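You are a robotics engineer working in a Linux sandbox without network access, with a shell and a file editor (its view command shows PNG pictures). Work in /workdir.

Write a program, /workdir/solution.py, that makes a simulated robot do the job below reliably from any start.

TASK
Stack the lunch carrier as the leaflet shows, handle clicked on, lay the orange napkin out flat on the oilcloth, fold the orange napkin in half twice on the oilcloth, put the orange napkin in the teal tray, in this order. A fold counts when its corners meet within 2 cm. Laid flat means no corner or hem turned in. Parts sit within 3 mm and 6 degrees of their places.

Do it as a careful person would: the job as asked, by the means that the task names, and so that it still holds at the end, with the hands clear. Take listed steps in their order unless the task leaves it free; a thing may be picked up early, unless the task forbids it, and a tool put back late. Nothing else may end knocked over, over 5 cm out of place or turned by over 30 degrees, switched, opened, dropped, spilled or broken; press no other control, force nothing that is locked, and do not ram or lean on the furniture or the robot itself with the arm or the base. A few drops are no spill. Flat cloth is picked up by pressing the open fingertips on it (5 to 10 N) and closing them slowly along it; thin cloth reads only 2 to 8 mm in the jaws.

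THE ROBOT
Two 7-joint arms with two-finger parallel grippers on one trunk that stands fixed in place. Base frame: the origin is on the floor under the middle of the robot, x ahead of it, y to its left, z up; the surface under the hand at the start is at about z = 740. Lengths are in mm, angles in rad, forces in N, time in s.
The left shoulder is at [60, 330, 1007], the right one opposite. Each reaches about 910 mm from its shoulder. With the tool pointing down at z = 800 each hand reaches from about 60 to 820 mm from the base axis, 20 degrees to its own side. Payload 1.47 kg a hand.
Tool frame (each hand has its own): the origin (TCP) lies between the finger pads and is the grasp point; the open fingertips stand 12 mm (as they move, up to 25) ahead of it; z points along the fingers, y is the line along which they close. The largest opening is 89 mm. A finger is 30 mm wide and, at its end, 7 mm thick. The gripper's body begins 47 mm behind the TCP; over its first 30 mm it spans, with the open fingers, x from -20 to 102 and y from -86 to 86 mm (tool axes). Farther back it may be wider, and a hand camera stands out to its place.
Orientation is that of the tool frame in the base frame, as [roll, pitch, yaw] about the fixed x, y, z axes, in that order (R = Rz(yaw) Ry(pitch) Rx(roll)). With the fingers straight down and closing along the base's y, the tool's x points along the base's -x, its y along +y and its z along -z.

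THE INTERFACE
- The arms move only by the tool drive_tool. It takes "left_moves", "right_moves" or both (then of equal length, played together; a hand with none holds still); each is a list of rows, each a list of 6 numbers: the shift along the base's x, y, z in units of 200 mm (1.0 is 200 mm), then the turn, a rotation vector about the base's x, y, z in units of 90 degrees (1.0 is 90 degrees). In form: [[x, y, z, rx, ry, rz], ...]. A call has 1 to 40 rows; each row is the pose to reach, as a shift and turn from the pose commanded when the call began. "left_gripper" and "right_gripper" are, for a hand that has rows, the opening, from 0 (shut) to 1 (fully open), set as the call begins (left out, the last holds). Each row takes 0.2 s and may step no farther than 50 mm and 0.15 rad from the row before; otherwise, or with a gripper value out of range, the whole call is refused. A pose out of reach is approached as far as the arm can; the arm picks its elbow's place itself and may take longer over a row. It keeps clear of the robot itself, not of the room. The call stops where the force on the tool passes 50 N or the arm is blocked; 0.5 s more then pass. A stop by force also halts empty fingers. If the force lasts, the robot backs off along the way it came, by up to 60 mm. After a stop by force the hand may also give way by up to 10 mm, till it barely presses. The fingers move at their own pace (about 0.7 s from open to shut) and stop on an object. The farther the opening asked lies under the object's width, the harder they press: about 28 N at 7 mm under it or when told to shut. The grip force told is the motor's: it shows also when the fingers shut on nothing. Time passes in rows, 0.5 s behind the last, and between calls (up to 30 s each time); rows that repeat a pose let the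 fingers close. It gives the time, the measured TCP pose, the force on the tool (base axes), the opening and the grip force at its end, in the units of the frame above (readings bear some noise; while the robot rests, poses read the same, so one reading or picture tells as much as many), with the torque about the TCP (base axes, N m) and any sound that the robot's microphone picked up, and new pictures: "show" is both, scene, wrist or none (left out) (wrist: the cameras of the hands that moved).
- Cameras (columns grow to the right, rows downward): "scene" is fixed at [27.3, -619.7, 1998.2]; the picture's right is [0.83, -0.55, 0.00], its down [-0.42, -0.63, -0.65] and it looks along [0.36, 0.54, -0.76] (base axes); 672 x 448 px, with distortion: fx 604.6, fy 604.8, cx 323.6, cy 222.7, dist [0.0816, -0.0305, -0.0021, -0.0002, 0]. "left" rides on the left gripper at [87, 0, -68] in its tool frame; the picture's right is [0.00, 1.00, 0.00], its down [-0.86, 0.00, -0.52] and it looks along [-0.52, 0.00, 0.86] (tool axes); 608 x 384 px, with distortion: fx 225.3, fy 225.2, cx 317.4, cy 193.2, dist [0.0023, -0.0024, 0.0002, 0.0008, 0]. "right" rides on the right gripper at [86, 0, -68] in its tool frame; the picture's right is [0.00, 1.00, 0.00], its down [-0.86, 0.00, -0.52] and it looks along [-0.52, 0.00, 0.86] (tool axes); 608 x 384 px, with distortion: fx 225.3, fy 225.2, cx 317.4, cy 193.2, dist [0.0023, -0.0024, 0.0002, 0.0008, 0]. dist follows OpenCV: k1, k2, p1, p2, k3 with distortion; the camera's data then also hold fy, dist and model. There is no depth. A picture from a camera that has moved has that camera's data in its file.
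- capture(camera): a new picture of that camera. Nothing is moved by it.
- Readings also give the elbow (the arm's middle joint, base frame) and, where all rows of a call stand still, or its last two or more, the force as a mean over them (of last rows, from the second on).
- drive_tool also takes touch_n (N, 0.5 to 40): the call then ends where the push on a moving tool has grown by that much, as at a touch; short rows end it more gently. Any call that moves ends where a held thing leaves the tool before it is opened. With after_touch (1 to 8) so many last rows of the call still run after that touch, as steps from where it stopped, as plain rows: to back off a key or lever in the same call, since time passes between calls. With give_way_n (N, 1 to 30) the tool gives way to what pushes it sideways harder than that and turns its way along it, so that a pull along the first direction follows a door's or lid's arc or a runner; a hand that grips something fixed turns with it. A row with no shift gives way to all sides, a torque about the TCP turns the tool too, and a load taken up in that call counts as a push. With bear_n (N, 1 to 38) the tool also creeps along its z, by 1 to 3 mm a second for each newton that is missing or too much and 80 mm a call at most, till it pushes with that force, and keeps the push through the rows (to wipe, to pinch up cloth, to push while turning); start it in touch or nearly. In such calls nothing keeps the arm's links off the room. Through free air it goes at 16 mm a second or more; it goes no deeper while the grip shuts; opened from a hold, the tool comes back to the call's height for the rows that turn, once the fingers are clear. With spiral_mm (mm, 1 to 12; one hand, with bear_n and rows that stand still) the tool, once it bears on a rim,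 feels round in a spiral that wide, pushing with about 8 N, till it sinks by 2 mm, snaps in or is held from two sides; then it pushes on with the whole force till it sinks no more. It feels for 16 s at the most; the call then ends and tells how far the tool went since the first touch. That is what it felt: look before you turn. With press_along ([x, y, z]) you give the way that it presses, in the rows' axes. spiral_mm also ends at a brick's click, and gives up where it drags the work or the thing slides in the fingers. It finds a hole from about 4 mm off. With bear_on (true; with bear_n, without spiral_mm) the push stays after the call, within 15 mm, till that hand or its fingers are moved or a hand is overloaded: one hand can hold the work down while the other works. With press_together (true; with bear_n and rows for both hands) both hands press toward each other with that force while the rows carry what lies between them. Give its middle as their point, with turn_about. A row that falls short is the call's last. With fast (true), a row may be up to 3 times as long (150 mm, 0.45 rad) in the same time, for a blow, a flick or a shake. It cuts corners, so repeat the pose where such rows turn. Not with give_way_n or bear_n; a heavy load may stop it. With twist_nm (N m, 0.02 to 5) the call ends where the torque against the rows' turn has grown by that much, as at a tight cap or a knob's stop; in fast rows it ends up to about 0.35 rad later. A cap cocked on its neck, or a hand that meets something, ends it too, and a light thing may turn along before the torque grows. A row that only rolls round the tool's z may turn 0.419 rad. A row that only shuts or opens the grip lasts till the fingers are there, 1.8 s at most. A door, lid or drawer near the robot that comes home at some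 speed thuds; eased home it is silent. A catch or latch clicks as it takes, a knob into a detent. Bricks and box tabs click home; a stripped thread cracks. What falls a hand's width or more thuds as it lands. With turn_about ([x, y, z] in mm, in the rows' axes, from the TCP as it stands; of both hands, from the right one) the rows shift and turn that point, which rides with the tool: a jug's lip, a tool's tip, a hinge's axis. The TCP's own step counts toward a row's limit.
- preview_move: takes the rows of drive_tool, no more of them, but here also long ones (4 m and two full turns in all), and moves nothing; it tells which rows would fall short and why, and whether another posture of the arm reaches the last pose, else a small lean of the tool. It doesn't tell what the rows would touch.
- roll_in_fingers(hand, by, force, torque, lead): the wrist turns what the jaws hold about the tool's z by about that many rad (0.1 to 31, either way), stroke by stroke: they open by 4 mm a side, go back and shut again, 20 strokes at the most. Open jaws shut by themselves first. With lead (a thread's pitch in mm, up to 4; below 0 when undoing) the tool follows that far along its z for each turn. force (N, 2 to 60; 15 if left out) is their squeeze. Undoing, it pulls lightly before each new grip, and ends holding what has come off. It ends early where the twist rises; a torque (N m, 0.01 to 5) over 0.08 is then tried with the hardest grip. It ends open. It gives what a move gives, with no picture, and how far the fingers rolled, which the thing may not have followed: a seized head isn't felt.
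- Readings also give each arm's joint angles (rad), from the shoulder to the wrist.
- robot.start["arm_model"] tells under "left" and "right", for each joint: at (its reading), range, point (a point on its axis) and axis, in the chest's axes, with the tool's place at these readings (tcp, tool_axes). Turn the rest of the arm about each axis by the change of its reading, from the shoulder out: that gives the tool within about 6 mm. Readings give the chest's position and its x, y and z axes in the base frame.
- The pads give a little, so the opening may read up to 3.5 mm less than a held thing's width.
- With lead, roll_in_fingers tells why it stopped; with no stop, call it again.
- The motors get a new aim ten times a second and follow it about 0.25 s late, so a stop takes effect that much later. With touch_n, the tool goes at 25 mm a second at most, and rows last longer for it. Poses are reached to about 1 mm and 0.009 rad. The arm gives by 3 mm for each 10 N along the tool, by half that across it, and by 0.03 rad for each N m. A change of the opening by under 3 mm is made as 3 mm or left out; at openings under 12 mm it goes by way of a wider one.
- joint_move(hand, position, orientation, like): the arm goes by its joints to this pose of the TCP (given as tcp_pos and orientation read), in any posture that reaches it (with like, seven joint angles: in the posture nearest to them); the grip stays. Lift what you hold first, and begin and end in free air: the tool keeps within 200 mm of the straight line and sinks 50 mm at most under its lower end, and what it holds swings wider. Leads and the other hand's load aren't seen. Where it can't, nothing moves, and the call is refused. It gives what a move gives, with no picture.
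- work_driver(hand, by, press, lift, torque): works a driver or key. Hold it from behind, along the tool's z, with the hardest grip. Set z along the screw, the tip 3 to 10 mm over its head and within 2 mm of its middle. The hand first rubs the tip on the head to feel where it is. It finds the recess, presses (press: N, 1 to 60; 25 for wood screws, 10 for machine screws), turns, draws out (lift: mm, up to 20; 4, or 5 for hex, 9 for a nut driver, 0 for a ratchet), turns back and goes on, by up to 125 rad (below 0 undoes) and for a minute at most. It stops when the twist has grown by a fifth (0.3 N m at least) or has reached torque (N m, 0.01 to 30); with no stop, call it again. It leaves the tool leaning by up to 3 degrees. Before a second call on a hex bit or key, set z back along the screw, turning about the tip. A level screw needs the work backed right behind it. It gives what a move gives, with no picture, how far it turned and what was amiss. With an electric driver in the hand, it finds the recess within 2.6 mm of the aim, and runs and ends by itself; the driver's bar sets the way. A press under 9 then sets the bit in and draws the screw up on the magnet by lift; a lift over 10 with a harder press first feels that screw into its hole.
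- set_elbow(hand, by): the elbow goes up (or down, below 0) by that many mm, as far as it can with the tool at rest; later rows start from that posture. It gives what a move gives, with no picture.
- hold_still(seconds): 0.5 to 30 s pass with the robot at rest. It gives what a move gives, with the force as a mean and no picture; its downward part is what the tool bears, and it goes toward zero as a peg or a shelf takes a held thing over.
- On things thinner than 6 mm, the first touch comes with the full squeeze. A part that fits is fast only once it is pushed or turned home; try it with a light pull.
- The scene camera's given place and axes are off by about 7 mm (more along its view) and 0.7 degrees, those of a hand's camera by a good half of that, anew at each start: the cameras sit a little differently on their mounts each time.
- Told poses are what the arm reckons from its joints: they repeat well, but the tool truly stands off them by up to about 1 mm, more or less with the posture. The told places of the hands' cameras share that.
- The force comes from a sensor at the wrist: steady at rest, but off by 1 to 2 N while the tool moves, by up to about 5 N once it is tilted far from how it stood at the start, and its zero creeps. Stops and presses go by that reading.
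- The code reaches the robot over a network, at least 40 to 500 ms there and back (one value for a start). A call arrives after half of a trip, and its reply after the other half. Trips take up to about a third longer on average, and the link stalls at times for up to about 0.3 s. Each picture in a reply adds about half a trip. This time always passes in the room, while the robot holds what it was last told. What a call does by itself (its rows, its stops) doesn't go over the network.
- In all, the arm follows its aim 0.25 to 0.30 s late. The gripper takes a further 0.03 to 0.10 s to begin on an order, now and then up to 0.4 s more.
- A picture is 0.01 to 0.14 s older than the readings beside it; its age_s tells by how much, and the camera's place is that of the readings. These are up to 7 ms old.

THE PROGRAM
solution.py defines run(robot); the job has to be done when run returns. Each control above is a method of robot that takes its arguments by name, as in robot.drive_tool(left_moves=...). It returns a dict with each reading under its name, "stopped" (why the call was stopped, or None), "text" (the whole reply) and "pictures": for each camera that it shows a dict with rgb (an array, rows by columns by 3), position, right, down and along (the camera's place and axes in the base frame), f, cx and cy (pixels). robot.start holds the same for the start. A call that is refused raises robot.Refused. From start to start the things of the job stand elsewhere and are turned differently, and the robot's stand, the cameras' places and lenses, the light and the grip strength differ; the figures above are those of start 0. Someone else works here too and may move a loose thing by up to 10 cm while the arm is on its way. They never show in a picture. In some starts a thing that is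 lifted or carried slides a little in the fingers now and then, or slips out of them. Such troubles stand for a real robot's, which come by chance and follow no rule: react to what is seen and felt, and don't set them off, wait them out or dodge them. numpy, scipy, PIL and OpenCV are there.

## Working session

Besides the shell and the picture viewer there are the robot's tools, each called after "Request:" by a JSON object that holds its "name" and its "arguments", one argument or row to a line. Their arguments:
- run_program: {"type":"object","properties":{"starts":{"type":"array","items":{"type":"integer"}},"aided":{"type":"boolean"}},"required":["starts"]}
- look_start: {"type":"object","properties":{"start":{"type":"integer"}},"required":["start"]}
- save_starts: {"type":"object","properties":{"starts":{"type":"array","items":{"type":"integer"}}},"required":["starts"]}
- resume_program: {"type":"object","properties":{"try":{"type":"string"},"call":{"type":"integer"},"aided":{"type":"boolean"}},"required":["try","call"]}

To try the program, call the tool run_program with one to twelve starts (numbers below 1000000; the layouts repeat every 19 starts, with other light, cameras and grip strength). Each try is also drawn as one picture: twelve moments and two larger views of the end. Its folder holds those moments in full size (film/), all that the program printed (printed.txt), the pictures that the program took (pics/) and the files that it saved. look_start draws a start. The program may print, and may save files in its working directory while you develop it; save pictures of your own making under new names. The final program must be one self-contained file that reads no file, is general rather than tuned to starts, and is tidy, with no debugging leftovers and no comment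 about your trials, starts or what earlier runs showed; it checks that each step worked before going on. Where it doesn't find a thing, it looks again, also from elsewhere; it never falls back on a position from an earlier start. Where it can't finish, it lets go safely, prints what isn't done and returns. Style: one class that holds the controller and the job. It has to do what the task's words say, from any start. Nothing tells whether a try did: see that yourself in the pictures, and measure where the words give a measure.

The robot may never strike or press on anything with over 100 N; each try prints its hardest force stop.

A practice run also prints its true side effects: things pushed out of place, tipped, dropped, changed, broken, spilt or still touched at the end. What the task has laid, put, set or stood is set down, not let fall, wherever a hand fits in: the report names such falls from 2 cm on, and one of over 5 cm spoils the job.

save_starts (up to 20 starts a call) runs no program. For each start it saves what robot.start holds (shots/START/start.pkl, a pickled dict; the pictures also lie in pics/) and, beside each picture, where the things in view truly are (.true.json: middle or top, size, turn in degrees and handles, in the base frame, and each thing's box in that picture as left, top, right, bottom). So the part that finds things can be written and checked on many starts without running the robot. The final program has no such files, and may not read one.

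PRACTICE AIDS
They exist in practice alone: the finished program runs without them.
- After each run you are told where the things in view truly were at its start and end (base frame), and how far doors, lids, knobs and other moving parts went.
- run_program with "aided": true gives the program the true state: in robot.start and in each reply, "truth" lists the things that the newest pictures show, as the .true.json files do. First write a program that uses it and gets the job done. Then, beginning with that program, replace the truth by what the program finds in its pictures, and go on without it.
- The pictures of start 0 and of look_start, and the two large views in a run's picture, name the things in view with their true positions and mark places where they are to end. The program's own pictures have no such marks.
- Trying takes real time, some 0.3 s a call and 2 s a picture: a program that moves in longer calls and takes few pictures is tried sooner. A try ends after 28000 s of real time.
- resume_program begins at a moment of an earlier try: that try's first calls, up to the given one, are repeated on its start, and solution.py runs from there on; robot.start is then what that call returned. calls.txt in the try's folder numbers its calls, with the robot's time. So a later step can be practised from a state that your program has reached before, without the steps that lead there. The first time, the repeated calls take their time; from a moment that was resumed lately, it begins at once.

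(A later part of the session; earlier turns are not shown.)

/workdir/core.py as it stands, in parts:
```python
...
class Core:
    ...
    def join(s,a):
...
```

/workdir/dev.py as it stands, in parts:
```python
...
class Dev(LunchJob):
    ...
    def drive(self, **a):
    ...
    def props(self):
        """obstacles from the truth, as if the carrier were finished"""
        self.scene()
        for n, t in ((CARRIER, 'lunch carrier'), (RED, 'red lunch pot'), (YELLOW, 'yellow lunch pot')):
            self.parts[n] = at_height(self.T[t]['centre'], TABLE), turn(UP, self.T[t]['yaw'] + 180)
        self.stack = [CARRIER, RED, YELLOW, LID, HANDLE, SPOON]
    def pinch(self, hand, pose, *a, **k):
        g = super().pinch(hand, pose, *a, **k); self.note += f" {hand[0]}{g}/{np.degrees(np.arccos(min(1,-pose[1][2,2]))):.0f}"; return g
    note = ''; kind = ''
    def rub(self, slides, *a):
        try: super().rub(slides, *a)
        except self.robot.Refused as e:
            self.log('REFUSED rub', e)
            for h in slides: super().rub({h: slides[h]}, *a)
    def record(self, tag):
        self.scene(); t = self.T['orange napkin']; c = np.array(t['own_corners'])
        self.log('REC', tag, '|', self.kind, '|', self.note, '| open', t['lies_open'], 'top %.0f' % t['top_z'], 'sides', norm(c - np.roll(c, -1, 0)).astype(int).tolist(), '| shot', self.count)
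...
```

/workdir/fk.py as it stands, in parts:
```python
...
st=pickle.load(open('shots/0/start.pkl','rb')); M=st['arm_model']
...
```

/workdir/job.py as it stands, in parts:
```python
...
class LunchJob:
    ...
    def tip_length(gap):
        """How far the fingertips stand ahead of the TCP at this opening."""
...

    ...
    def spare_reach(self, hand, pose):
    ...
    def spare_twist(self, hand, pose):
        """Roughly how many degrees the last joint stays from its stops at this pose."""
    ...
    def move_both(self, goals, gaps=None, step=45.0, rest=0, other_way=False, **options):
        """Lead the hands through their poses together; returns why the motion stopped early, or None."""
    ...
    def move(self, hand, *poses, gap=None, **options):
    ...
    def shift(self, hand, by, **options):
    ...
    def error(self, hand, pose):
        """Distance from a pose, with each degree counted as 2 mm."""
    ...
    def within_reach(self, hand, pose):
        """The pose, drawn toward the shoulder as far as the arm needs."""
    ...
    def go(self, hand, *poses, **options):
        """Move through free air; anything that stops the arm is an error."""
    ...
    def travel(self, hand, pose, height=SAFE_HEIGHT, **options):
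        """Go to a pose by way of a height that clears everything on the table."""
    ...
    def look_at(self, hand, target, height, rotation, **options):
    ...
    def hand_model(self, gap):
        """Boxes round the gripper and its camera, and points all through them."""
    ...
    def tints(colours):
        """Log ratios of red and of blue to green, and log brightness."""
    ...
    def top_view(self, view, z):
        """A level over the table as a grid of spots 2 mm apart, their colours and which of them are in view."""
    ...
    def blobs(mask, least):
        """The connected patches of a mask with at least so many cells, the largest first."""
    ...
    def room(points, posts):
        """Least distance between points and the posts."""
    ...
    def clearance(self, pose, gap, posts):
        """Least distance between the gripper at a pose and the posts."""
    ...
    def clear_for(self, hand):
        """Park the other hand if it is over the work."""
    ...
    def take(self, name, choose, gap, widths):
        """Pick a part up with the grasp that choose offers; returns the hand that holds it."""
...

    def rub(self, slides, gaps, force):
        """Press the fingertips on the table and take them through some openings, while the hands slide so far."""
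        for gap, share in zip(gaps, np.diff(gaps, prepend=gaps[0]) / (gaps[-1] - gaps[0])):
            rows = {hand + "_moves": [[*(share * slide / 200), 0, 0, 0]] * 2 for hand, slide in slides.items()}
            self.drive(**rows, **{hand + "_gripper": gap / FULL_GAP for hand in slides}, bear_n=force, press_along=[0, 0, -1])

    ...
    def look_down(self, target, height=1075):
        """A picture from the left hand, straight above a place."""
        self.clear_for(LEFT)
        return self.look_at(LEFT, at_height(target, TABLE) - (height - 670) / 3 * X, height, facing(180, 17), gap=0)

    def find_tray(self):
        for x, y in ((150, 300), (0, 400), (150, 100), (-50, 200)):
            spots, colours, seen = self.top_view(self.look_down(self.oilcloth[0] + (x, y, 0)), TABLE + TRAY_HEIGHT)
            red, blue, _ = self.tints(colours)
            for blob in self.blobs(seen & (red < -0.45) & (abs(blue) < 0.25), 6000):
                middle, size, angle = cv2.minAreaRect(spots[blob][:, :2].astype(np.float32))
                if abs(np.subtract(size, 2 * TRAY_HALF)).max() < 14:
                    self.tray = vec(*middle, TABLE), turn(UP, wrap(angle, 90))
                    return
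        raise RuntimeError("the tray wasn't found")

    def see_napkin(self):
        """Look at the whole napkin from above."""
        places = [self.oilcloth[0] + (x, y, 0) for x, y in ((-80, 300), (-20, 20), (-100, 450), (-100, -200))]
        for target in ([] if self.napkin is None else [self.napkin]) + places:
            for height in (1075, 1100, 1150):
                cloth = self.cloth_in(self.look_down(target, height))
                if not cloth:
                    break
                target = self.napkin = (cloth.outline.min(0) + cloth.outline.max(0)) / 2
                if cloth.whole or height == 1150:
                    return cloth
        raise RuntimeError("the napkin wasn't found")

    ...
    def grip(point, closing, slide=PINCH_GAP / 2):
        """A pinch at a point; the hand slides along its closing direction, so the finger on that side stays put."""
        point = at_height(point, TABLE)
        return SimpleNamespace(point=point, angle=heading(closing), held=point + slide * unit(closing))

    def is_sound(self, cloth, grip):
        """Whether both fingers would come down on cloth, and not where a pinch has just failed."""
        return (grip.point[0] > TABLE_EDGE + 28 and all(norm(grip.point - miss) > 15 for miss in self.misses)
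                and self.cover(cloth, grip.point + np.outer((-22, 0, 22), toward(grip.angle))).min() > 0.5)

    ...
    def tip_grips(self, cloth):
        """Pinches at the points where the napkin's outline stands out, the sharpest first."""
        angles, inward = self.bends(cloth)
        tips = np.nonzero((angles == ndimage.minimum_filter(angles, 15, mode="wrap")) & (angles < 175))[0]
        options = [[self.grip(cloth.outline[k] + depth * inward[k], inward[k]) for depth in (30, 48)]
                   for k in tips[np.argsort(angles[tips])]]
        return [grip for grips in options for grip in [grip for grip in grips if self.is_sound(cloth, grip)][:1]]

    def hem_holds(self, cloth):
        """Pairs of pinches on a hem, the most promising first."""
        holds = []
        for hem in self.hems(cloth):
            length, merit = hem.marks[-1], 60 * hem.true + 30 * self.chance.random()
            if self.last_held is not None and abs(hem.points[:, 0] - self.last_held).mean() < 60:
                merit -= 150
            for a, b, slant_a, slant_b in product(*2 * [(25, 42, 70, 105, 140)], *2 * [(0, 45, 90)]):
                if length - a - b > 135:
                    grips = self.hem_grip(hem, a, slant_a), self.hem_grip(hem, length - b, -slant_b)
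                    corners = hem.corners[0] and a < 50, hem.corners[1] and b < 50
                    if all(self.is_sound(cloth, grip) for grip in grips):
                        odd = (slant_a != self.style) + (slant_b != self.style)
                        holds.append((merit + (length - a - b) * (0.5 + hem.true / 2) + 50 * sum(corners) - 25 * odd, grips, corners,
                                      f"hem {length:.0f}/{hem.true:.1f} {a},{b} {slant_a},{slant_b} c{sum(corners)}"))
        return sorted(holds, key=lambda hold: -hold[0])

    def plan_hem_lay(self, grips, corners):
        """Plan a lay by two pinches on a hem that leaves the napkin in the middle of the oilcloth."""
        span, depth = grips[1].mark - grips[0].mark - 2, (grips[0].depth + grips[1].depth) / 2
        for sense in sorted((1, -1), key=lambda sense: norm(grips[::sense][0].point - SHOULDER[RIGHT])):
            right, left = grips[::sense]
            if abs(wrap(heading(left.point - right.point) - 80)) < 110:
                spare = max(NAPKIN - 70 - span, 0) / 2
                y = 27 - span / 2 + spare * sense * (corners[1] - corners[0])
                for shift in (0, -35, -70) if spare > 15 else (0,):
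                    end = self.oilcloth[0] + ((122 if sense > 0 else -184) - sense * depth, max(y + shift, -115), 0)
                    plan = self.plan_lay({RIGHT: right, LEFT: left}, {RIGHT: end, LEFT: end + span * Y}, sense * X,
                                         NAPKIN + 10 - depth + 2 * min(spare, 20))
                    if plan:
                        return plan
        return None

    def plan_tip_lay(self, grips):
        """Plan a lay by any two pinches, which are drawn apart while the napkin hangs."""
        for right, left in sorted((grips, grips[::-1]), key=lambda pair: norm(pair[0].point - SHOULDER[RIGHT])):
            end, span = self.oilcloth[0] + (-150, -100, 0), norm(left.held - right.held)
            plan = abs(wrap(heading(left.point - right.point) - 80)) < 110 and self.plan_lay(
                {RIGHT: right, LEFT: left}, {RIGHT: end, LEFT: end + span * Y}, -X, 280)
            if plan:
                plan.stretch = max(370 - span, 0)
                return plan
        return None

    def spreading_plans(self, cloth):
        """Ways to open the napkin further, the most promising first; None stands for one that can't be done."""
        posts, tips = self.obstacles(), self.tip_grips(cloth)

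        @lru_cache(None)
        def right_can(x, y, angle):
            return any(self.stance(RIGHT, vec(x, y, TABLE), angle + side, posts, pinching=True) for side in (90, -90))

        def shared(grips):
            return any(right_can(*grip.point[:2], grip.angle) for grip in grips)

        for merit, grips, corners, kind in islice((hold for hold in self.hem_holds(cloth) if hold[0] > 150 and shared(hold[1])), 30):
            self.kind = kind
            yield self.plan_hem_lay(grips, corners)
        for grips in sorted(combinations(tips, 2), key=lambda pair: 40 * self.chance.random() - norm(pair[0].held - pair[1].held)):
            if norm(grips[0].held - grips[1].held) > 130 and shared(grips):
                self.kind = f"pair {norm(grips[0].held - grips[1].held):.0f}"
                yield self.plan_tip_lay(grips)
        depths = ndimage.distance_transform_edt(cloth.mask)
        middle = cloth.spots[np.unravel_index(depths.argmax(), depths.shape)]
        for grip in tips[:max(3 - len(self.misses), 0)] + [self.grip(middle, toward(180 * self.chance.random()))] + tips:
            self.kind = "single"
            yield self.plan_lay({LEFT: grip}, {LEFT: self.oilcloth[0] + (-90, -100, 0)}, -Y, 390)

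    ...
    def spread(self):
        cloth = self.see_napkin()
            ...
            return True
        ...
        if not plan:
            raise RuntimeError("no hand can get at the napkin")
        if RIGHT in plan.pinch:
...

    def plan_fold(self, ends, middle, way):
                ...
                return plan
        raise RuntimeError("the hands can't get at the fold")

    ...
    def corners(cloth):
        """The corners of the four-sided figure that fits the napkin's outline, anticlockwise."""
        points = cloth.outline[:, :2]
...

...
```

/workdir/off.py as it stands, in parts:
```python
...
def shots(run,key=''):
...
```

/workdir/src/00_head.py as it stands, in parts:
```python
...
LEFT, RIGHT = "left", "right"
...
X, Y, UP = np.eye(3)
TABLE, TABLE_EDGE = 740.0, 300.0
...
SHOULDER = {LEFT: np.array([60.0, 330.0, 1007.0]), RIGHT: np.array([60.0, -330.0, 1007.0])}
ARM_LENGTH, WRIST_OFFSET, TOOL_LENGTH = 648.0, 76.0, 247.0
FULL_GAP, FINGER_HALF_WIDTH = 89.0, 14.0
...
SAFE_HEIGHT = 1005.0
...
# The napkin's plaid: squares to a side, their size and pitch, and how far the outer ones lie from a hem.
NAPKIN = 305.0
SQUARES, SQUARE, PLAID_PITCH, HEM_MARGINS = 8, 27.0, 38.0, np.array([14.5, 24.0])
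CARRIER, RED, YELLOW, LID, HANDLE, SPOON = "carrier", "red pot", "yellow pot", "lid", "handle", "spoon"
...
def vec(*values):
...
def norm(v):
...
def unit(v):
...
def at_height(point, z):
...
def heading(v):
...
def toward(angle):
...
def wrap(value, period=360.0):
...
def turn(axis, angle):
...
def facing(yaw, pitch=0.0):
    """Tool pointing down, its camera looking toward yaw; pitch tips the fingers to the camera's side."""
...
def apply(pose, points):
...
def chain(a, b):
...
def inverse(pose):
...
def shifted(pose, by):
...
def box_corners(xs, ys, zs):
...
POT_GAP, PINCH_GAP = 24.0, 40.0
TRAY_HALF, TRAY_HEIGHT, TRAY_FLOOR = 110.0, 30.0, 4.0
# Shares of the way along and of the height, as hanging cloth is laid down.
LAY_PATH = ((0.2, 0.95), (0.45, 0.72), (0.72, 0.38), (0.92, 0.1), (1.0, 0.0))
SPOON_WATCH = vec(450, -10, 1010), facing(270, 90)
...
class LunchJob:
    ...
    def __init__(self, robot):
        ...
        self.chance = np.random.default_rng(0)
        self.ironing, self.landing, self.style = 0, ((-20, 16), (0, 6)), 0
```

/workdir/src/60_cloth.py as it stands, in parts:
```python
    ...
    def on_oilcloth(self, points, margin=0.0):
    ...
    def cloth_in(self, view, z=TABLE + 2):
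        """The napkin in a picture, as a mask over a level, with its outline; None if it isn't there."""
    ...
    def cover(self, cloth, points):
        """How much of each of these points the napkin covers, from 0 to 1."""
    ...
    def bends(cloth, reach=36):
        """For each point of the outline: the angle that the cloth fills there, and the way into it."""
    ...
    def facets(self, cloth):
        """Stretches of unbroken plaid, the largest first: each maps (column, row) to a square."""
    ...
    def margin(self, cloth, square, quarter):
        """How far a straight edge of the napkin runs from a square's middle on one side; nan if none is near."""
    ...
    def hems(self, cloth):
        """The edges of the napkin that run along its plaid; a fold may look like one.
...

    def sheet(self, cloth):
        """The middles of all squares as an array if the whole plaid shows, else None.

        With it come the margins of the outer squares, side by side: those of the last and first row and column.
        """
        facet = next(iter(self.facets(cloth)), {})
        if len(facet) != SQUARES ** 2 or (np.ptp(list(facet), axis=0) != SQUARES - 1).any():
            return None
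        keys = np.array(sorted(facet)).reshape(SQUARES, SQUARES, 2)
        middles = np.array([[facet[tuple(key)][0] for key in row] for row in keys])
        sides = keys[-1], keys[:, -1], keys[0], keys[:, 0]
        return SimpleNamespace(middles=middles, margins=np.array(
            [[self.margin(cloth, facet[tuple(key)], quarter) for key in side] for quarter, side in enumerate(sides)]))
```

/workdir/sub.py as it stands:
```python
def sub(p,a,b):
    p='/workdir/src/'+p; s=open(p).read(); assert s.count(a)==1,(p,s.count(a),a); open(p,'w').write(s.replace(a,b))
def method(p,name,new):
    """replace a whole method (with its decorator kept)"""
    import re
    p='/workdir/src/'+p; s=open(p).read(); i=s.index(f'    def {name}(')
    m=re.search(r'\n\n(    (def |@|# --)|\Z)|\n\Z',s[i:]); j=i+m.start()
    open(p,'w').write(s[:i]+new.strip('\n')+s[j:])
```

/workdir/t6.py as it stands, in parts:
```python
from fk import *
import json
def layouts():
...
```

```bash
cd /workdir && cat > src/70_handling.py <<'EOF'

    # ---------------------------------------------------------------- planning how to lay cloth

    def obstacles(self):
        """The posts of the carrier, and of the tray's rim."""
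        sides = [box_corners(np.linspace(-1, 1, 16), (-1, 1), [0]) @ turn(UP, angle) for angle in (0, 90)]
        rim = apply(self.tray, (TRAY_HALF - 3) * np.vstack(sides))
        return np.vstack([self.posts(), [(x, y, 4, TABLE + TRAY_HEIGHT) for x, y, _ in rim]])

    def links(self, hand, pose, rise=0.0):
        """Points along the middle of an arm, from the gripper's body to near the elbow.

        Rise is how far the forearm goes from the lowest (0) to the highest (1) that it can be.
        """
        wrist = self.wrist(hand, pose)
        back = SHOULDER[hand] - wrist
        bend = np.arccos(min((FOREARM ** 2 + back @ back - (ARM_LENGTH - FOREARM) ** 2) / (2 * FOREARM * norm(back)), 1))
        forearm = turn(np.cross(back, UP), rise * np.degrees(bend)) @ unit(back)
        bulge = WRIST_BULGE * np.sign(SHOULDER[hand][1]) * unit(np.cross(back, pose[1][:, 2]))
        return np.vstack([pose[0] - np.outer((150, 200, TOOL_LENGTH), pose[1][:, 2]),
                          wrist + np.outer(range(0, 300, 40), forearm), wrist + bulge + np.outer((0, 45, 90, 130), forearm)])

    def is_clear(self, hand, pose, gap, posts):
        """Whether an arm can take a pose, and then stays off the posts, and its camera off the table."""
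        near = posts[norm(posts[:, :2] - pose[0][:2]) < 260]
        return (self.spare_reach(hand, pose) > 8 and self.spare_twist(hand, pose) > 14 and self.wrist(hand, pose)[0] > 190
                and apply(pose, (103, 0, -47))[2] > TABLE + 22 and self.room(self.links(hand, pose), posts) > 54
                and (not len(near) or self.clearance(pose, gap, near) > 6))

    def are_apart(self, left, right, gap):
        """Whether the two arms stay off each other at these poses."""
        if norm(self.links(LEFT, left, 1)[:, None] - self.links(RIGHT, right)).min() < 130:
            return False
        boxes, points = self.hand_model(gap)
        own = np.vstack([apply(chain(inverse(a), b), points) for a, b in ((left, right), (right, left))])[:, None]
        return norm(own - np.clip(own, boxes.min(-1), boxes.max(-1))).min() > 20

    @staticmethod
    def tilt(pose):
        """The way that a tool's top leans, as long as the sine of the lean."""
        return at_height(-pose[1][:, 2], 0)

    def stance(self, hand, aim, posts, wish=0, other=None):
        """The pose for an aim whose tilt is nearest to a wished one; None if there is none.

        An aim has a point for the fingertips, the camera's yaw, the place along the fingertips' edge that holds the
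        cloth (None: their lowest), and a slide if the fingers are to open or close on the table there.
        """
        rubbing = aim.slide is not None
        sides = aim.yaw + np.arange(0, 360, 180 if rubbing else 30)
        tilts = [0 * X] + [np.sin(np.radians(lean)) * toward(side) for lean in range(5, 46, 5) for side in sides]
        gap, upright = (PINCH_GAP + 6) * rubbing, facing(aim.yaw)
        for tilt in sorted(tilts, key=lambda tilt: norm(tilt - wish)):
            rotation = turn(np.cross(UP, tilt), np.degrees(np.arcsin(norm(tilt)))) @ upright
            edge = self.low_edge(rotation) if aim.edge is None else aim.edge
            pose = (aim.point - at_height(edge * rotation[:, 0], -FINGER_HALF_WIDTH * abs(rotation[2, 0]))
                    - self.tip_length(0) * rotation[:, 2], rotation)
            if (self.is_clear(hand, pose, gap, posts) and (not other or self.are_apart(pose, other, gap))
                    and (not rubbing or self.is_clear(hand, shifted(pose, aim.slide), gap, posts))):
                return pose
        return None

    @staticmethod
    def low_edge(rotation):
        """Where along its x the fingertips of a tool touch the table first."""
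        return -FINGER_HALF_WIDTH * np.clip(4 * rotation[2, 0], -1, 1)

    def stances(self, aims, posts, wishes):
        """A stance for each hand that has an aim, tilted as nearly as may be as wished; None if there are none."""
        def misfit(poses):
            return max(norm(self.tilt(pose) - wishes[hand]) for hand, pose in poses.items())

        alone = {hand: self.stance(hand, aim, posts, wishes[hand]) for hand, aim in aims.items()}
        if RIGHT not in aims or not all(alone.values()):
            return alone if all(alone.values()) else None
        options, away = [], unit(aims[RIGHT].point - aims[LEFT].point) - Y
        for share in (0, 0.1, 0.25, 0.5):
            right = self.stance(RIGHT, aims[RIGHT], posts, self.tilt(alone[RIGHT]) + share * unit(away))
            left = self.stance(LEFT, aims[LEFT], posts, wishes[LEFT], right)
            options += [{LEFT: left, RIGHT: right}] if left else []
            if left and misfit({LEFT: left}) < misfit({RIGHT: right}) + 0.1:
                break
        return min(options, key=misfit, default=None)

    def plan_lay(self, grips, end, way, drop, span=0.0, swing=0.0, headroom=25):
        """Poses to pinch the napkin, hang it up and lay it down toward a heading; None if there are none.

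        The fingertips end so far apart (span) round a place (end), and the napkin hangs down from them by drop.
        A single hand turns by swing on the way; two hands turn as they have to.
        """
        posts, first = self.obstacles(), np.mean([grip.held for grip in grips.values()], 0)
        bar = toward(wrap(way + 45, 180) + 45)
        if RIGHT in grips:
            swing = wrap(heading(bar) - heading(grips[LEFT].held - first))
        offsets = {LEFT: span / 2 * bar, RIGHT: -span / 2 * bar}
        back = {hand: turn(UP, swing) @ (grip.point - grip.held) for hand, grip in grips.items()}

        def aims(middle, share=1, slides=None):
            return {hand: SimpleNamespace(point=middle + turn(UP, (share - 1) * swing) @ offsets[hand], edge=edges[hand],
                                          yaw=yaws[hand] + share * swing, slide=slides and slides[hand]) for hand in grips}

        def between(start, stop, steps):
            """Stances for (middle, share of the swing, share of the way from one tilt to another)."""
            found = []
            for middle, turned, share in steps:
                found.append(self.stances(aims(middle, turned), posts, {
                    hand: (1 - share) * self.tilt(start[hand]) + share * self.tilt(stop[hand]) for hand in grips}))
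                if not found[-1]:
                    return None
            return found

        for yaws, pinch in self.pinch_options(grips, posts):
            if any(abs(wrap(yaws[hand] + share * swing - heading((1 - share) * grips[hand].held + share * (end + offsets[hand])
                                                                 - SHOULDER[hand]))) < 14
                   for hand in grips for share in np.linspace(0, 1, 15)):
                continue
            edges = {hand: self.low_edge(pose[1]) for hand, pose in pinch.items()}
            rest = self.stances(aims(end + 5 * UP, slides=back), posts, {hand: self.tilt(pinch[hand]) / 2 for hand in grips})
            for spare in (1, 0.6, 0.2) if rest else ():
                run, top = drop * (1 + spare / 3), drop + headroom
                above = end - run * toward(way) + top * UP
                hang = self.stances(aims(above), posts, {hand: self.tilt(rest[hand]) / 2 for hand in grips})
                lay = hang and between(hang, rest, [
                    (above + share * (run - 20) * toward(way) - (share + spare * (sunk - share)) * (top - 16) * UP, 1, share)
                    for share, sunk in LAY_PATH])
                lift = lay and between(pinch, hang, [
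                    (at_height(first + share * (above - first), TABLE + top * min(0.5 + 2 * share, 1)), share, share)
                    for share in np.linspace(0, 1, 3 + int(abs(swing) / 30))])
                if lift:
                    return SimpleNamespace(grips=grips, pinch=pinch, lift=lift, lay=lay, rest=rest, back=back, stretch=0)
        return None

    def pinch_options(self, grips, posts):
        """The ways to turn the cameras for some pinches, as (yaws, stances); those that lean least come first."""
        options = []
        for sides in product((90, -90), repeat=len(grips)):
            yaws = {hand: grips[hand].angle + side for hand, side in zip(grips, sides)}
            pinch = self.stances({hand: SimpleNamespace(point=grip.point, yaw=yaws[hand], edge=None, slide=grip.held - grip.point)
                                  for hand, grip in grips.items()}, posts, dict.fromkeys(grips, 0))
            options += [(yaws, pinch)] if pinch else []
        return sorted(options, key=lambda option: sum(norm(self.tilt(pose)) for pose in option[1].values()))

    # ---------------------------------------------------------------- handling cloth

    def follow_steps(self, steps, **options):
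        """Lead the hands through a list of stances; returns whether they got to the last."""
        stopped = self.move_both({hand: [step[hand] for step in steps] for hand in steps[0]}, **options)
        return not stopped and all(self.error(hand, pose) < 25 for hand, pose in steps[-1].items())

    def raised(self, poses, rises):
        return [{hand: self.within_reach(hand, shifted(pose, rise * UP)) for hand, pose in poses.items()} for rise in rises]

    def touch_down(self, poses):
        """Bring the open fingertips down on the cloth, side by side."""
        steps = self.raised(poses, (240, 180, 120, 70, 22))
        for hand in sorted(poses):
            self.travel(hand, steps[0][hand], steps[0][hand][0][2], gap=PINCH_GAP)
        if not self.follow_steps(steps[1:], step=35, rest=1):
            raise RuntimeError("the hands can't get down to the napkin")
        for hand, pose in poses.items():
            self.move(hand, shifted(pose, -8 * UP), touch_n=3, step=10)

    def rub(self, slides, gaps, force):
        """Press the fingertips on the table and take them through some openings, while the hands slide so far."""
        for gap, share in zip(gaps, np.diff(gaps, prepend=gaps[0]) / (gaps[-1] - gaps[0])):
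            rows = {hand + "_moves": [[*(share * slide / 200), 0, 0, 0]] * 2 for hand, slide in slides.items()}
            if self.drive(**rows, **{hand + "_gripper": gap / FULL_GAP for hand in slides}, bear_n=force, press_along=[0, 0, -1]):
                return

    def release(self, hands):
        """Open the fingers on the cloth and lift them off."""
        poses = {hand: self.pose(hand) for hand in hands}
        self.follow_steps([poses], gaps=dict.fromkeys(hands, PINCH_GAP + 4), rest=1)
        self.follow_steps(self.raised(poses, np.linspace(0, max(SAFE_HEIGHT - poses[LEFT][0][2], 0), 6)[1:]))

    def draw_taut(self, plan):
        """Move the left hand aside till the hanging napkin pulls, and keep it so far out for the rest of a plan."""
        start = self.pose(LEFT)
        self.shift(LEFT, plan.stretch * Y, touch_n=3, step=15)
        gain = (self.pose(LEFT)[0] - start[0]) * Y - 10 * Y
        self.move(LEFT, shifted(start, gain))
        for step in plan.lay + [plan.rest]:
            step[LEFT] = shifted(step[LEFT], gain)

    def lay(self, plan):
        """Carry out a plan: pinch the napkin, hang it up, lay it down, smooth the pinches out and let go."""
        slides = {hand: grip.held - grip.point for hand, grip in plan.grips.items()}
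        if RIGHT not in plan.grips:
            self.clear_for(LEFT)
        try:
            self.touch_down(plan.pinch)
            self.rub(slides, (PINCH_GAP, 28, 16, 0), 6)
            missed = [grip.point for hand, grip in plan.grips.items() if not 1.5 < self.gap(hand) < 30]
            self.misses = missed and self.misses + missed
            if missed:
                self.rub({hand: -slide for hand, slide in slides.items()}, (0, 14, 28, 42), 3)
                raise RuntimeError("the fingers didn't get a good hold of the napkin")
            hung = self.follow_steps(plan.lift, step=35, rest=8)
            if hung and plan.stretch:
                self.draw_taut(plan)
            laid = hung and self.follow_steps(plan.lay, step=145, fast=True, rest=1)
            if not self.follow_steps([plan.rest], step=12 if laid else 30, rest=1) or not laid:
                raise RuntimeError("the napkin couldn't be laid down as planned")
            if plan.ironing:
                self.rub(plan.back, (0, 14, 28, 42), 3)
        finally:
            self.release(plan.grips)
EOF
cat > src/80_napkin.py <<'EOF'

    # ---------------------------------------------------------------- finding the napkin and the tray

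    def look_down(self, target, height=1075):
        """A picture from the left hand, straight above a place."""
        self.clear_for(LEFT)
        return self.look_at(LEFT, at_height(target, TABLE) - (height - 670) / 3 * X, height, facing(180, 17), gap=0)

    def find_tray(self):
        for x, y in ((150, 300), (0, 400), (150, 100), (-50, 200)):
            spots, colours, seen = self.top_view(self.look_down(self.oilcloth[0] + (x, y, 0)), TABLE + TRAY_HEIGHT)
            red, blue, _ = self.tints(colours)
            for blob in self.blobs(seen & (red < -0.45) & (abs(blue) < 0.25), 6000):
                middle, size, angle = cv2.minAreaRect(spots[blob][:, :2].astype(np.float32))
                if abs(np.subtract(size, 2 * TRAY_HALF)).max() < 14:
                    self.tray = vec(*middle, TABLE), turn(UP, wrap(angle, 90))
                    return
        raise RuntimeError("the tray wasn't found")

    def see_napkin(self):
        """Look at the whole napkin from above."""
        places = [self.oilcloth[0] + (x, y, 0) for x, y in ((-80, 300), (-20, 20), (-100, 450), (-100, -200))]
        for target in ([] if self.napkin is None else [self.napkin]) + places:
            for height in (1100, 1110, 1150):
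                cloth = self.cloth_in(self.look_down(target, height))
                if not cloth:
                    break
                target = self.napkin = (cloth.outline.min(0) + cloth.outline.max(0)) / 2
                if cloth.whole or height == 1150:
                    return cloth
        raise RuntimeError("the napkin wasn't found")

    # ---------------------------------------------------------------- spreading the napkin

    @staticmethod
    def grip(point, closing, slide=PINCH_GAP / 2):
        """A pinch at a point; the hand slides along its closing direction, so the finger on that side stays put."""
        point = at_height(point, TABLE)
        return SimpleNamespace(point=point, angle=heading(closing), held=point + slide * unit(closing))

    def is_sound(self, cloth, grip):
        """Whether both fingers would come down on cloth, and not where a pinch has just failed."""
        return (grip.point[0] > TABLE_EDGE + 28 and all(norm(grip.point - miss) > 12 for miss in self.misses)
                and self.cover(cloth, grip.point + np.outer((-23, 0, 23), toward(grip.angle))).min() > 0.5)

    def hem_grip(self, hem, mark, slant):
        """A pinch so far along a hem that closes across it (slant 0), or along it (90) or against it (-90)."""
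        before, point, after = (vec(*(np.interp(mark + k, hem.marks, values) for values in hem.points.T)) for k in (-30, 0, 30))
        inward = np.cross(UP, unit(after - before))
        grip = self.grip(point + (13 if slant else 27) * inward, turn(UP, -slant) @ inward)
        grip.mark, grip.depth = mark + (grip.held - grip.point) @ unit(after - before), (grip.held - point) @ inward
        return grip

    def tip_grips(self, cloth):
        """Pinches at the points where the napkin's outline stands out, the sharpest first."""
        angles, inward = self.bends(cloth)
        tips = np.nonzero((angles == ndimage.minimum_filter(angles, 15, mode="wrap")) & (angles < 175))[0]
        options = [[self.grip(cloth.outline[k] + depth * inward[k], inward[k]) for depth in (30, 48)]
                   for k in tips[np.argsort(angles[tips])]]
        return [grip for grips in options for grip in [grip for grip in grips if self.is_sound(cloth, grip)][:1]]

    def hem_holds(self, cloth):
        """Pairs of pinches on a hem, the most promising first.

        Sense is 1 if the napkin keeps its side up when it is laid away from the robot, and -1 if toward it.
        """
        holds = []
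        for hem in self.hems(cloth):
            length, sense = hem.marks[-1], 1 if abs(wrap(heading(hem.along) - 52)) < 83 else -1
            merit = 60 * hem.true + 30 * sense + 40 * self.chance.random()
            if self.last_held is not None and norm(hem.points.mean(0) - self.last_held) < 70:
                merit -= 60
            for a, b, slant_a, slant_b in product(*2 * [(27, 42, 70, 105, 140)], *2 * [(0, 90)]):
                if length - a - b > 95 + (slant_a + slant_b) / 3:
                    grips = self.hem_grip(hem, a, slant_a), self.hem_grip(hem, length - b, -slant_b)
                    corners = hem.corners[0] and a < 50, hem.corners[1] and b < 50
                    if all(self.is_sound(cloth, grip) for grip in grips):
                        holds.append(SimpleNamespace(
                            merit=merit + (length - a - b) * (0.5 + hem.true / 2) + 50 * sum(corners) + (slant_a + slant_b) / 3,
                            grips=dict(zip((RIGHT, LEFT), grips[::sense])), corners=corners[::sense], sense=sense,
                            kind=f"hem{sense:+d} {length:.0f}/{hem.true:.1f} {a},{b} {slant_a},{slant_b} c{sum(corners)}"))
        return sorted(holds, key=lambda hold: -hold.merit)

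    def has_room(self, middle, size, angle=0.0):
        """Whether a rectangle of cloth would lie on the oilcloth and off the carrier."""
        shares = np.linspace(-0.5, 0.5, 15)
        points = apply((middle, turn(UP, angle)), box_corners(size[0] * shares, size[1] * shares, [0]))
        return self.on_oilcloth(points, 6).all() and self.room(points, self.posts()) > 6

    def plan_hem_lay(self, hold):
        """Plan a lay by two pinches on a hem that leaves the napkin in the middle of the oilcloth."""
        right, left = hold.grips[RIGHT], hold.grips[LEFT]
        span, depth = abs(left.mark - right.mark) - 2, (left.depth + right.depth) / 2
        spare = max(NAPKIN - 100 - span, 0) / 2
        middles = [self.oilcloth[0] + (x, y, 0) for x, y in ((-20, 5), (-30, 25), (-30, -20))]
        for middle in sorted(middles, key=lambda middle: not self.has_room(middle, (NAPKIN, NAPKIN)))[:2]:
            aside = max(spare * (hold.corners[1] - hold.corners[0]), span / 2 - 115) if spare else 0
            plan = self.plan_lay(hold.grips, middle + (hold.sense * (NAPKIN / 2 - depth), min(aside, 40), 0),
                                 90 - 90 * hold.sense, NAPKIN - depth + 2 * min(spare, 20), span)
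            if plan:
                return plan
        return None

    def plan_tip_lay(self, grips):
        """Plan a lay by any two pinches, which are drawn apart while the napkin hangs."""
        span = norm(grips[0].held - grips[1].held)
        for right, left in sorted((grips, grips[::-1]), key=lambda pair: norm(pair[0].point - SHOULDER[RIGHT])):
            plan = abs(wrap(heading(left.point - right.point) - 70)) < 100 and self.plan_lay(
                {RIGHT: right, LEFT: left}, self.oilcloth[0] + (70, span / 2 - 115, 0), 0, 280, span)
            if plan:
                plan.stretch = max(330 - span, 0)
                return plan
        return None

    def spreading_plans(self, cloth):
        """Ways to open the napkin further, the most promising first; None stands for one that can't be done."""
        posts, tips = self.obstacles(), self.tip_grips(cloth)

        @lru_cache(None)
        def right_can(x, y, angle):
            return bool(self.pinch_options({RIGHT: self.grip((x, y), toward(angle))}, posts))

        if self.stalls < 3:
            holds = (hold for hold in self.hem_holds(cloth) if hold.merit > 150)
            for hold in islice((hold for hold in holds if right_can(*hold.grips[RIGHT].point[:2], hold.grips[RIGHT].angle)), 20):
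                self.kind = hold.kind
                yield self.plan_hem_lay(hold)
            for grips in sorted(combinations(tips, 2), key=lambda pair: 60 * self.chance.random() - norm(pair[0].held - pair[1].held)):
                if 130 < norm(grips[0].held - grips[1].held) < 320 and any(right_can(*grip.point[:2], grip.angle) for grip in grips):
                    self.kind = f"pair {norm(grips[0].held - grips[1].held):.0f}"
                    yield self.plan_tip_lay(grips)
        self.stalls, self.widest = 0, 0
        depths = ndimage.distance_transform_edt(cloth.mask)
        middle = cloth.spots[np.unravel_index(depths.argmax(), depths.shape)]
        for grip in tips[:max(3 - len(self.misses), 0)] + [self.grip(middle, toward(180 * self.chance.random()))] + tips:
            self.kind = "single"
            yield self.plan_lay({LEFT: grip}, self.oilcloth[0] + (-90, -100, 0), -90, 390)

    def open_further(self, cloth):
        """Hang the napkin up and lay it down once."""
        share = 4 * cloth.mask.sum() / NAPKIN ** 2
        self.stalls = 0 if share > min(self.widest + 0.04, 0.75) else self.stalls + 1
        self.widest = max(self.widest, share)
        plan = next(filter(None, self.spreading_plans(cloth)), None)
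        if not plan:
            raise RuntimeError("no hand can get at the napkin")
        plan.ironing = RIGHT in plan.grips
        self.lay(plan)
        self.napkin = self.oilcloth[0] - 20 * X
        self.last_held = at_height(np.mean([pose[0] for pose in plan.rest.values()], 0), TABLE)

    # ---------------------------------------------------------------- folding the napkin

    def plan_fold(self, ends, places):
        """Plan to lift the napkin by the ends of a line and to lay it down double.

        Each place is the middle of the folded napkin and the heading toward which it is laid.
        """
        right, left = sorted(ends, key=lambda point: point @ toward(70))
        along = unit(left - right)
        grips = {hand: self.grip(point, np.cross(UP, along), 0)
                 for hand, point in ((RIGHT, right + 22 * along), (LEFT, left - 22 * along))}
        size = NAPKIN / 2, norm(left - right)
        for middle, way in sorted(places, key=lambda place: not self.has_room(place[0], size, place[1])):
            plan = self.plan_lay(grips, middle + (NAPKIN / 4 - 8) * toward(way), way, 140, size[1] - 46)
            if plan:
                plan.ironing = False
                return plan
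        raise RuntimeError("the hands can't get at the fold")

    def fold_first(self, sheet):
        """Fold the flat napkin, turning it so that the hands can stand side by side for the second fold."""
        lines = []
        for axis in (0, 1):
            line = sheet.middles.take(3, axis) + (0.5 + (sheet.margins[axis] - sheet.margins[axis + 2]) / 2 / PLAID_PITCH) * (
                sheet.middles.take(4, axis) - sheet.middles.take(3, axis))
            lines.append([line[0] + sheet.margins[3 - axis] * unit(line[0] - line[2]),
                          line[-1] + sheet.margins[1 - axis] * unit(line[-1] - line[-3])])
        places = [(self.oilcloth[0] + (x, y, 0), way) for x, y, way in FIRST_FOLD_PLACES]
        self.lay(self.plan_fold(max(lines, key=lambda ends: abs(ends[0] - ends[1])[1]), places))
        self.napkin = places[0][0]

    def fold_second(self, corners):
        middles = (corners + np.roll(corners, -1, 0)) / 2
        places = [(self.oilcloth[0] + (x, y, 0), way) for x, y, way in SECOND_FOLD_PLACES]
        self.lay(self.plan_fold(min((middles[::2], middles[1::2]), key=lambda ends: norm(ends[0] - ends[1])), places))
        self.napkin = places[0][0]

    @staticmethod
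    def corners(cloth):
        """The corners of the four-sided figure that fits the napkin's outline, anticlockwise."""
        points = cloth.outline[:, :2]
        corners = cv2.boxPoints(cv2.minAreaRect(points.astype(np.float32)))
        for _ in range(3):
            lines = []
            for a, b in zip(corners, np.roll(corners, -1, 0)):
                along, across = ((points - a) @ turn(UP, heading(b - a))[:2, :2]).T
                own = points[(abs(along / norm(b - a) - 0.5) < 0.42) & (abs(across) < 30)]
                vx, vy, x, y = cv2.fitLine(own.astype(np.float32), cv2.DIST_HUBER, 0, 0.01, 0.01).ravel()
                lines.append((-vy, vx, vy * x - vx * y))
            crossings = np.cross(np.roll(lines, 1, 0), lines)
            corners = crossings[:, :2] / crossings[:, 2:]
        return np.column_stack([corners, np.full(4, TABLE)])
EOF
python - <<'EOF'
from sub import *
sub('00_head.py','ARM_LENGTH, WRIST_OFFSET, TOOL_LENGTH = 648.0, 76.0, 247.0','ARM_LENGTH, FOREARM, WRIST_OFFSET, WRIST_BULGE, TOOL_LENGTH = 648.0, 351.0, 76.0, 62.0, 247.0')
sub('00_head.py','NAPKIN = 305.0','NAPKIN = 310.0')
sub('00_head.py','8, 27.0, 38.0, np.array([14.5, 24.0])','8, 27.0, 38.8, np.array([13.8, 24.0])')
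sub('00_head.py','''# Shares of the way along and of the height, as hanging cloth is laid down.
LAY_PATH = ((0.2, 0.95), (0.45, 0.72), (0.72, 0.38), (0.92, 0.1), (1.0, 0.0))''','''# Shares of the way along and of the way down, as hanging cloth is laid.
LAY_PATH = ((0.2, 0.05), (0.45, 0.28), (0.72, 0.62), (0.92, 0.9), (1.0, 1.0))
# Where the folded napkin may lie, from the oilcloth's middle, and the heading toward which it is laid there.
FIRST_FOLD_PLACES = [(-20, -65, -78), (-20, -45, -78), (-10, -45, -68), (-10, -25, -68), (0, -25, -58), (0, 0, -58)]
SECOND_FOLD_PLACES = [(-80, -50, 0), (-80, -20, 0), (-100, -70, 0)]''')
sub('00_head.py','''        self.ironing, self.landing, self.style = 0, ((-20, 16), (0, 6)), 0
''','''        self.stalls, self.widest = 0, 0.0
''')
method('60_cloth.py','sheet','''
    def sheet(self, cloth):
        """The napkin as a whole sheet, if all of its plaid shows; else None.

        It has the squares' middles, the margins of its last and first row and column, and its flaw: by how much
        its worst hem, corner or pair of squares falls short.
        """
        facet = next(iter(self.facets(cloth)), {})
        if len(facet) != SQUARES ** 2 or (np.ptp(list(facet), axis=0) != SQUARES - 1).any():
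            return None
        keys = np.array(sorted(facet)).reshape(SQUARES, SQUARES, 2)
        middles = np.array([[facet[tuple(key)][0] for key in row] for row in keys])
        seen = np.nan_to_num([[self.margin(cloth, facet[tuple(key)], quarter) for key in side]
                              for quarter, side in enumerate((keys[-1], keys[:, -1], keys[0], keys[:, 0]))])
        margins = HEM_MARGINS[(np.median(seen, 1) > np.roll(np.median(seen, 1), 2)).astype(int)]
        flaws = [(margins[:, None] - seen).max()]
        flaws += [PLAID_PITCH - norm(np.diff(middles, axis=axis)).min() - 2 for axis in (0, 1)]
        for quarter in range(4):
            block = np.rot90(middles, -quarter)[-2:, -2:]
            outs = unit(block[1, 1] - block[(0, 1), (1, 0)])
            corner = block[1, 1] + margins[[quarter, (quarter + 1) % 4]] @ outs
            flaws.append(38 - self.cover(cloth, corner - np.outer(np.arange(-9.5, 40), unit(outs.sum(0)))).sum())
        return SimpleNamespace(middles=middles, margins=margins, flaw=max(flaws))
''')
import re
s=open('dev.py').read()
i=s.index('    def pinch(self, hand'); k=s.index("    note = ''; kind")
s=s[:i]+s[k:]
i=s.index('    def rub(self'); k=s.index('    def record(')
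s=s[:i]+'''    def rub(self, slides, gaps, force):
        super().rub(slides, gaps, force)
        if gaps[-1] == 0: self.note += ''.join(f" {h[0]}{self.gap(h)}/{np.degrees(np.arcsin(norm(self.tilt(self.pose(h))))):.0f}" for h in slides)
'''+s[k:]
open('dev.py','w').write(s)
EOF
cat > t1.py <<'EOF'
from t6 import *
import time
def Lx(r,n):
    j,v=L(r,n); j.stalls=0; j.widest=0; j.last_held=None; j.misses=[]; return j,v
def desc(j,p):
    f=lambda st:'/'.join(f"{h[0]}{np.degrees(np.arcsin(norm(j.tilt(q)))):.0f}" for h,q in sorted(st.items()))
    mid=lambda st:np.mean([q[0] for q in st.values()],0)-j.oilcloth[0]
    return f"pinch {f(p.pinch)} hang {f(p.lift[-1])} {mid(p.lift[-1]).astype(int)} rest {f(p.rest)} {mid(p.rest).astype(int)}"
if __name__=='__main__':
  for r in sys.argv[1:]:
    for n in shots(r,'see_napkin'):
        j,v=Lx(r,n); c=j.cloth_in(v)
        if not c or not c.whole: continue
        t=time.time(); s=j.sheet(c); p=next(filter(None,j.spreading_plans(c)),None)
        print(r[9:],n,int(c.mask.sum()*400/310**2),s and round(s.flaw,1),'%.1fs'%(time.time()-t),j.kind,p and desc(j,p))
EOF
sed -i 's/^import json/import json,sys/' t6.py; python t1.py 028_start6 028_start12 028_start1
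```

```text
6 8 21 None 0.2s single pinch l0 hang l0 [-90 420 439] rest l0 [ -90 -100   29]Traceback (most recent call last):
  File "/workdir/t1.py", line 14, in <module>
    t=time.time(); s=j.sheet(c); p=next(filter(None,j.spreading_plans(c)),None)
                                   ~~~~^^^^^^^^^^^^^^^^^^^^^^^^^^^^^^^^^^^^^^^^
  File "/workdir/job.py", line 1713, in spreading_plans
    for hold in islice((hold for hold in holds if right_can(*hold.grips[RIGHT].point[:2], hold.grips[RIGHT].angle)), 20):
                ~~~~~~^^^^^^^^^^^^^^^^^^^^^^^^^^^^^^^^^^^^^^^^^^^^^^^^^^^^^^^^^^^^^^^^^^^^^^^^^^^^^^^^^^^^^^^^^^^^^^^^^^
  File "/workdir/job.py", line 1713, in <genexpr>
    for hold in islice((hold for hold in holds if right_can(*hold.grips[RIGHT].point[:2], hold.grips[RIGHT].angle)), 20):
                                                  ~~~~~~~~~^^^^^^^^^^^^^^^^^^^^^^^^^^^^^^^^^^^^^^^^^^^^^^^^^^^^^^^
  File "/workdir/job.py", line 1709, in right_can
    return bool(self.pinch_options({RIGHT: self.grip((x, y), toward(angle))}, posts))
                ~~~~~~~~~~~~~~~~~~^^^^^^^^^^^^^^^^^^^^^^^^^^^^^^^^^^^^^^^^^^^^^^^^^^
  File "/workdir/job.py", line 1519, in pinch_options
    pinch = self.stances({hand: SimpleNamespace(point=grip.point, yaw=yaws[hand], edge=None, slide=grip.held - grip.point)
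                          for hand, grip in grips.items()}, posts, dict.fromkeys(grips, 0))
  File "/workdir/job.py", line 1457, in stances
    options, away = [], unit(aims[RIGHT].point - aims[LEFT].point) - Y
                                                 ~~~~^^^^^^
KeyError: 'left'
```

```bash
cd /workdir && python - <<'EOF'
from sub import *
sub('70_handling.py','if RIGHT not in aims or not all','if len(aims) == 1 or not all')
EOF
python t1.py 028_start6 028_start12 028_start1
```

```text
6 8 21 None 0.2s single pinch l0 hang l0 [-90 420 439] rest l0 [ -90 -100   29]
6 9 51 None 0.3s hem+1 296/0.3 27,27 90,90 c0 pinch l0/r0 hang l5/r5 [-288    5  357] rest l0/r30 [115   5  31]
6 10 68 None 0.5s hem-1 315/1.0 27,27 90,90 c2 pinch l0/r0 hang l10/r45 [185   0 347] rest l0/r0 [-162    5   29]
6 12 91 None 0.7s hem+1 278/1.0 27,27 90,90 c2 pinch l20/r10 hang l5/r15 [-308    1  374] rest l30/r25 [112   4  32]
6 14 96 None 0.7s hem+1 285/1.0 27,27 90,90 c2 pinch l20/r10 hang l15/r5 [-298    9  367] rest l5/r25 [120   5  31]
6 16 94 24.0 0.5s hem-1 298/1.0 27,27 90,90 c2 pinch l0/r0 hang l15/r45 [193   0 356] rest l0/r0 [-162    5   29]
6 18 99 4.9 0.7s hem+1 310/1.0 27,27 90,90 c2 pinch l20/r10 hang l0/r5 [-272    5  346] rest l0/r25 [119   5  31]
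6 19 98 4.0 0.5s hem+1 301/1.0 27,27 90,90 c2 pinch l0/r25 hang l5/r10 [-274    5  352] rest l0/r35 [120   5  31]
6 20 88 None 0.7s hem+1 276/1.0 27,27 90,90 c2 pinch l25/r10 hang l10/r0 [-310    6  376] rest l30/r25 [112   5  32]
6 22 97 24.0 0.7s hem+1 307/1.0 27,27 90,90 c2 pinch l5/r20 hang l0/r5 [-279    5  346] rest l0/r25 [112   5  31]
6 24 99 3.3 0.7s hem+1 299/1.0 27,27 90,90 c2 pinch l25/r5 hang l5/r5 [-279    5  354] rest l0/r30 [120   4  31]
6 25 77 None 1.0s hem+1 232/0.5 27,27 90,90 c2 pinch l30/r15 hang l25/r5 [-334   30  387] rest l5/r40 [106  26  31]
6 26 73 None 0.5s hem+1 286/0.5 27,27 90,90 c2 pinch l5/r20 hang l10/r5 [-295    4  367] rest l5/r35 [119   4  31]
12 8 21 None 0.2s single pinch l0 hang l5 [-92 419 440] rest l0 [ -90 -100   29]
12 9 42 None 0.5s pair 252 pinch l0/r0 hang l5/r5 [-303    9  330] rest l0/r30 [64 12 31]
12 11 64 None 8.3s pair 210 pinch l0/r30 hang l5/r10 [-297  -10  330] rest l0/r25 [71 -9 31]
12 12 62 None 9.9s pair 182 pinch l15/r0 hang l10/r5 [-297  -26  329] rest l5/r20 [ 70 -27  31]
12 14 96 None 0.6s hem-1 305/1.0 27,27 90,90 c2 pinch l0/r0 hang l5/r45 [147   1 348] rest l0/r0 [-162    5   29]
12 15 90 None 0.7s hem+1 294/0.8 27,27 90,90 c2 pinch l20/r10 hang l5/r5 [-288    6  358] rest l0/r45 [117   6  30]
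12 16 90 None 4.9s hem-1 288/1.0 27,27 0,90 c2 pinch l0/r0 hang l5/r45 [144   2 330] rest l0/r0 [-145    5   29]
12 17 94 None 2.9s hem-1 310/1.0 27,27 90,90 c2 pinch l0/r0 hang l5/r45 [147   0 347] rest l0/r0 [-162    5   29]
12 19 92 None 0.5s hem-1 309/0.9 27,27 90,90 c2 pinch l0/r0 hang l15/r45 [146   2 347] rest l0/r0 [-162    5   29]
12 20 96 6.3 0.7s hem+1 286/1.0 27,27 90,90 c2 pinch l25/r10 hang l10/r5 [-298    5  367] rest l0/r35 [118   3  31]
12 22 96 None 0.7s hem+1 300/1.0 27,27 90,90 c2 pinch l20/r15 hang l10/r5 [-283    6  352] rest l0/r30 [116   4  31]
12 23 92 None 0.7s hem+1 264/1.0 27,27 90,90 c2 pinch l30/r10 hang l20/r5 [-323    8  386] rest l0/r45 [116   5  30]
12 24 91 None 0.5s hem-1 307/1.0 27,27 90,90 c2 pinch l0/r0 hang l5/r45 [147   0 347] rest l0/r0 [-162    5   29]
1 8 18 None 0.2s single pinch l0 hang l5 [-91 419 440] rest l0 [ -90 -100   29]
1 9 41 None 1.3s pair 199 pinch l5/r0 hang l5/r10 [-300  -17  329] rest l25/r25 [ 62 -13  32]
1 11 26 None 0.5s pair 210 pinch l0/r0 hang l10/r5 [-302   -9  330] rest l5/r25 [65 -8 31]
1 13 32 None 0.9s single pinch l0 hang l5 [-90 417 440] rest l0 [ -90 -100   29]
1 15 33 None 2.2s pair 172 pinch l5/r0 hang l10/r10 [-300  -31  328] rest l15/r20 [ 65 -27  32]
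1 16 32 None 0.8s pair 221 pinch l0/r0 hang l20/r5 [-301    0  331] rest l5/r35 [63 -1 31]
1 17 33 None 0.7s pair 225 pinch l0/r0 hang l20/r5 [-301    1  331] rest l0/r45 [62  0 30]
1 18 33 None 1.0s pair 223 pinch l0/r0 hang l20/r5 [-302    1  331] rest l5/r35 [63  0 31]
1 20 48 None 2.9s pair 218 pinch l0/r35 hang l10/r5 [-296   -3  329] rest l0/r25 [71 -5 31]
1 22 41 None 2.1s single pinch l0 hang l5 [-92 420 440] rest l0 [ -90 -100   29]
1 23 33 None 2.5s single pinch l0 hang l5 [-91 418 439] rest l0 [ -90 -100   29]
1 24 38 None 4.7s single pinch l0 hang l5 [-92 420 440] rest l0 [ -90 -100   29]
1 26 74 None 6.8s pair 257 pinch l0/r25 hang l5/r5 [-296   12  330] rest l0/r30 [69 13 31]
```

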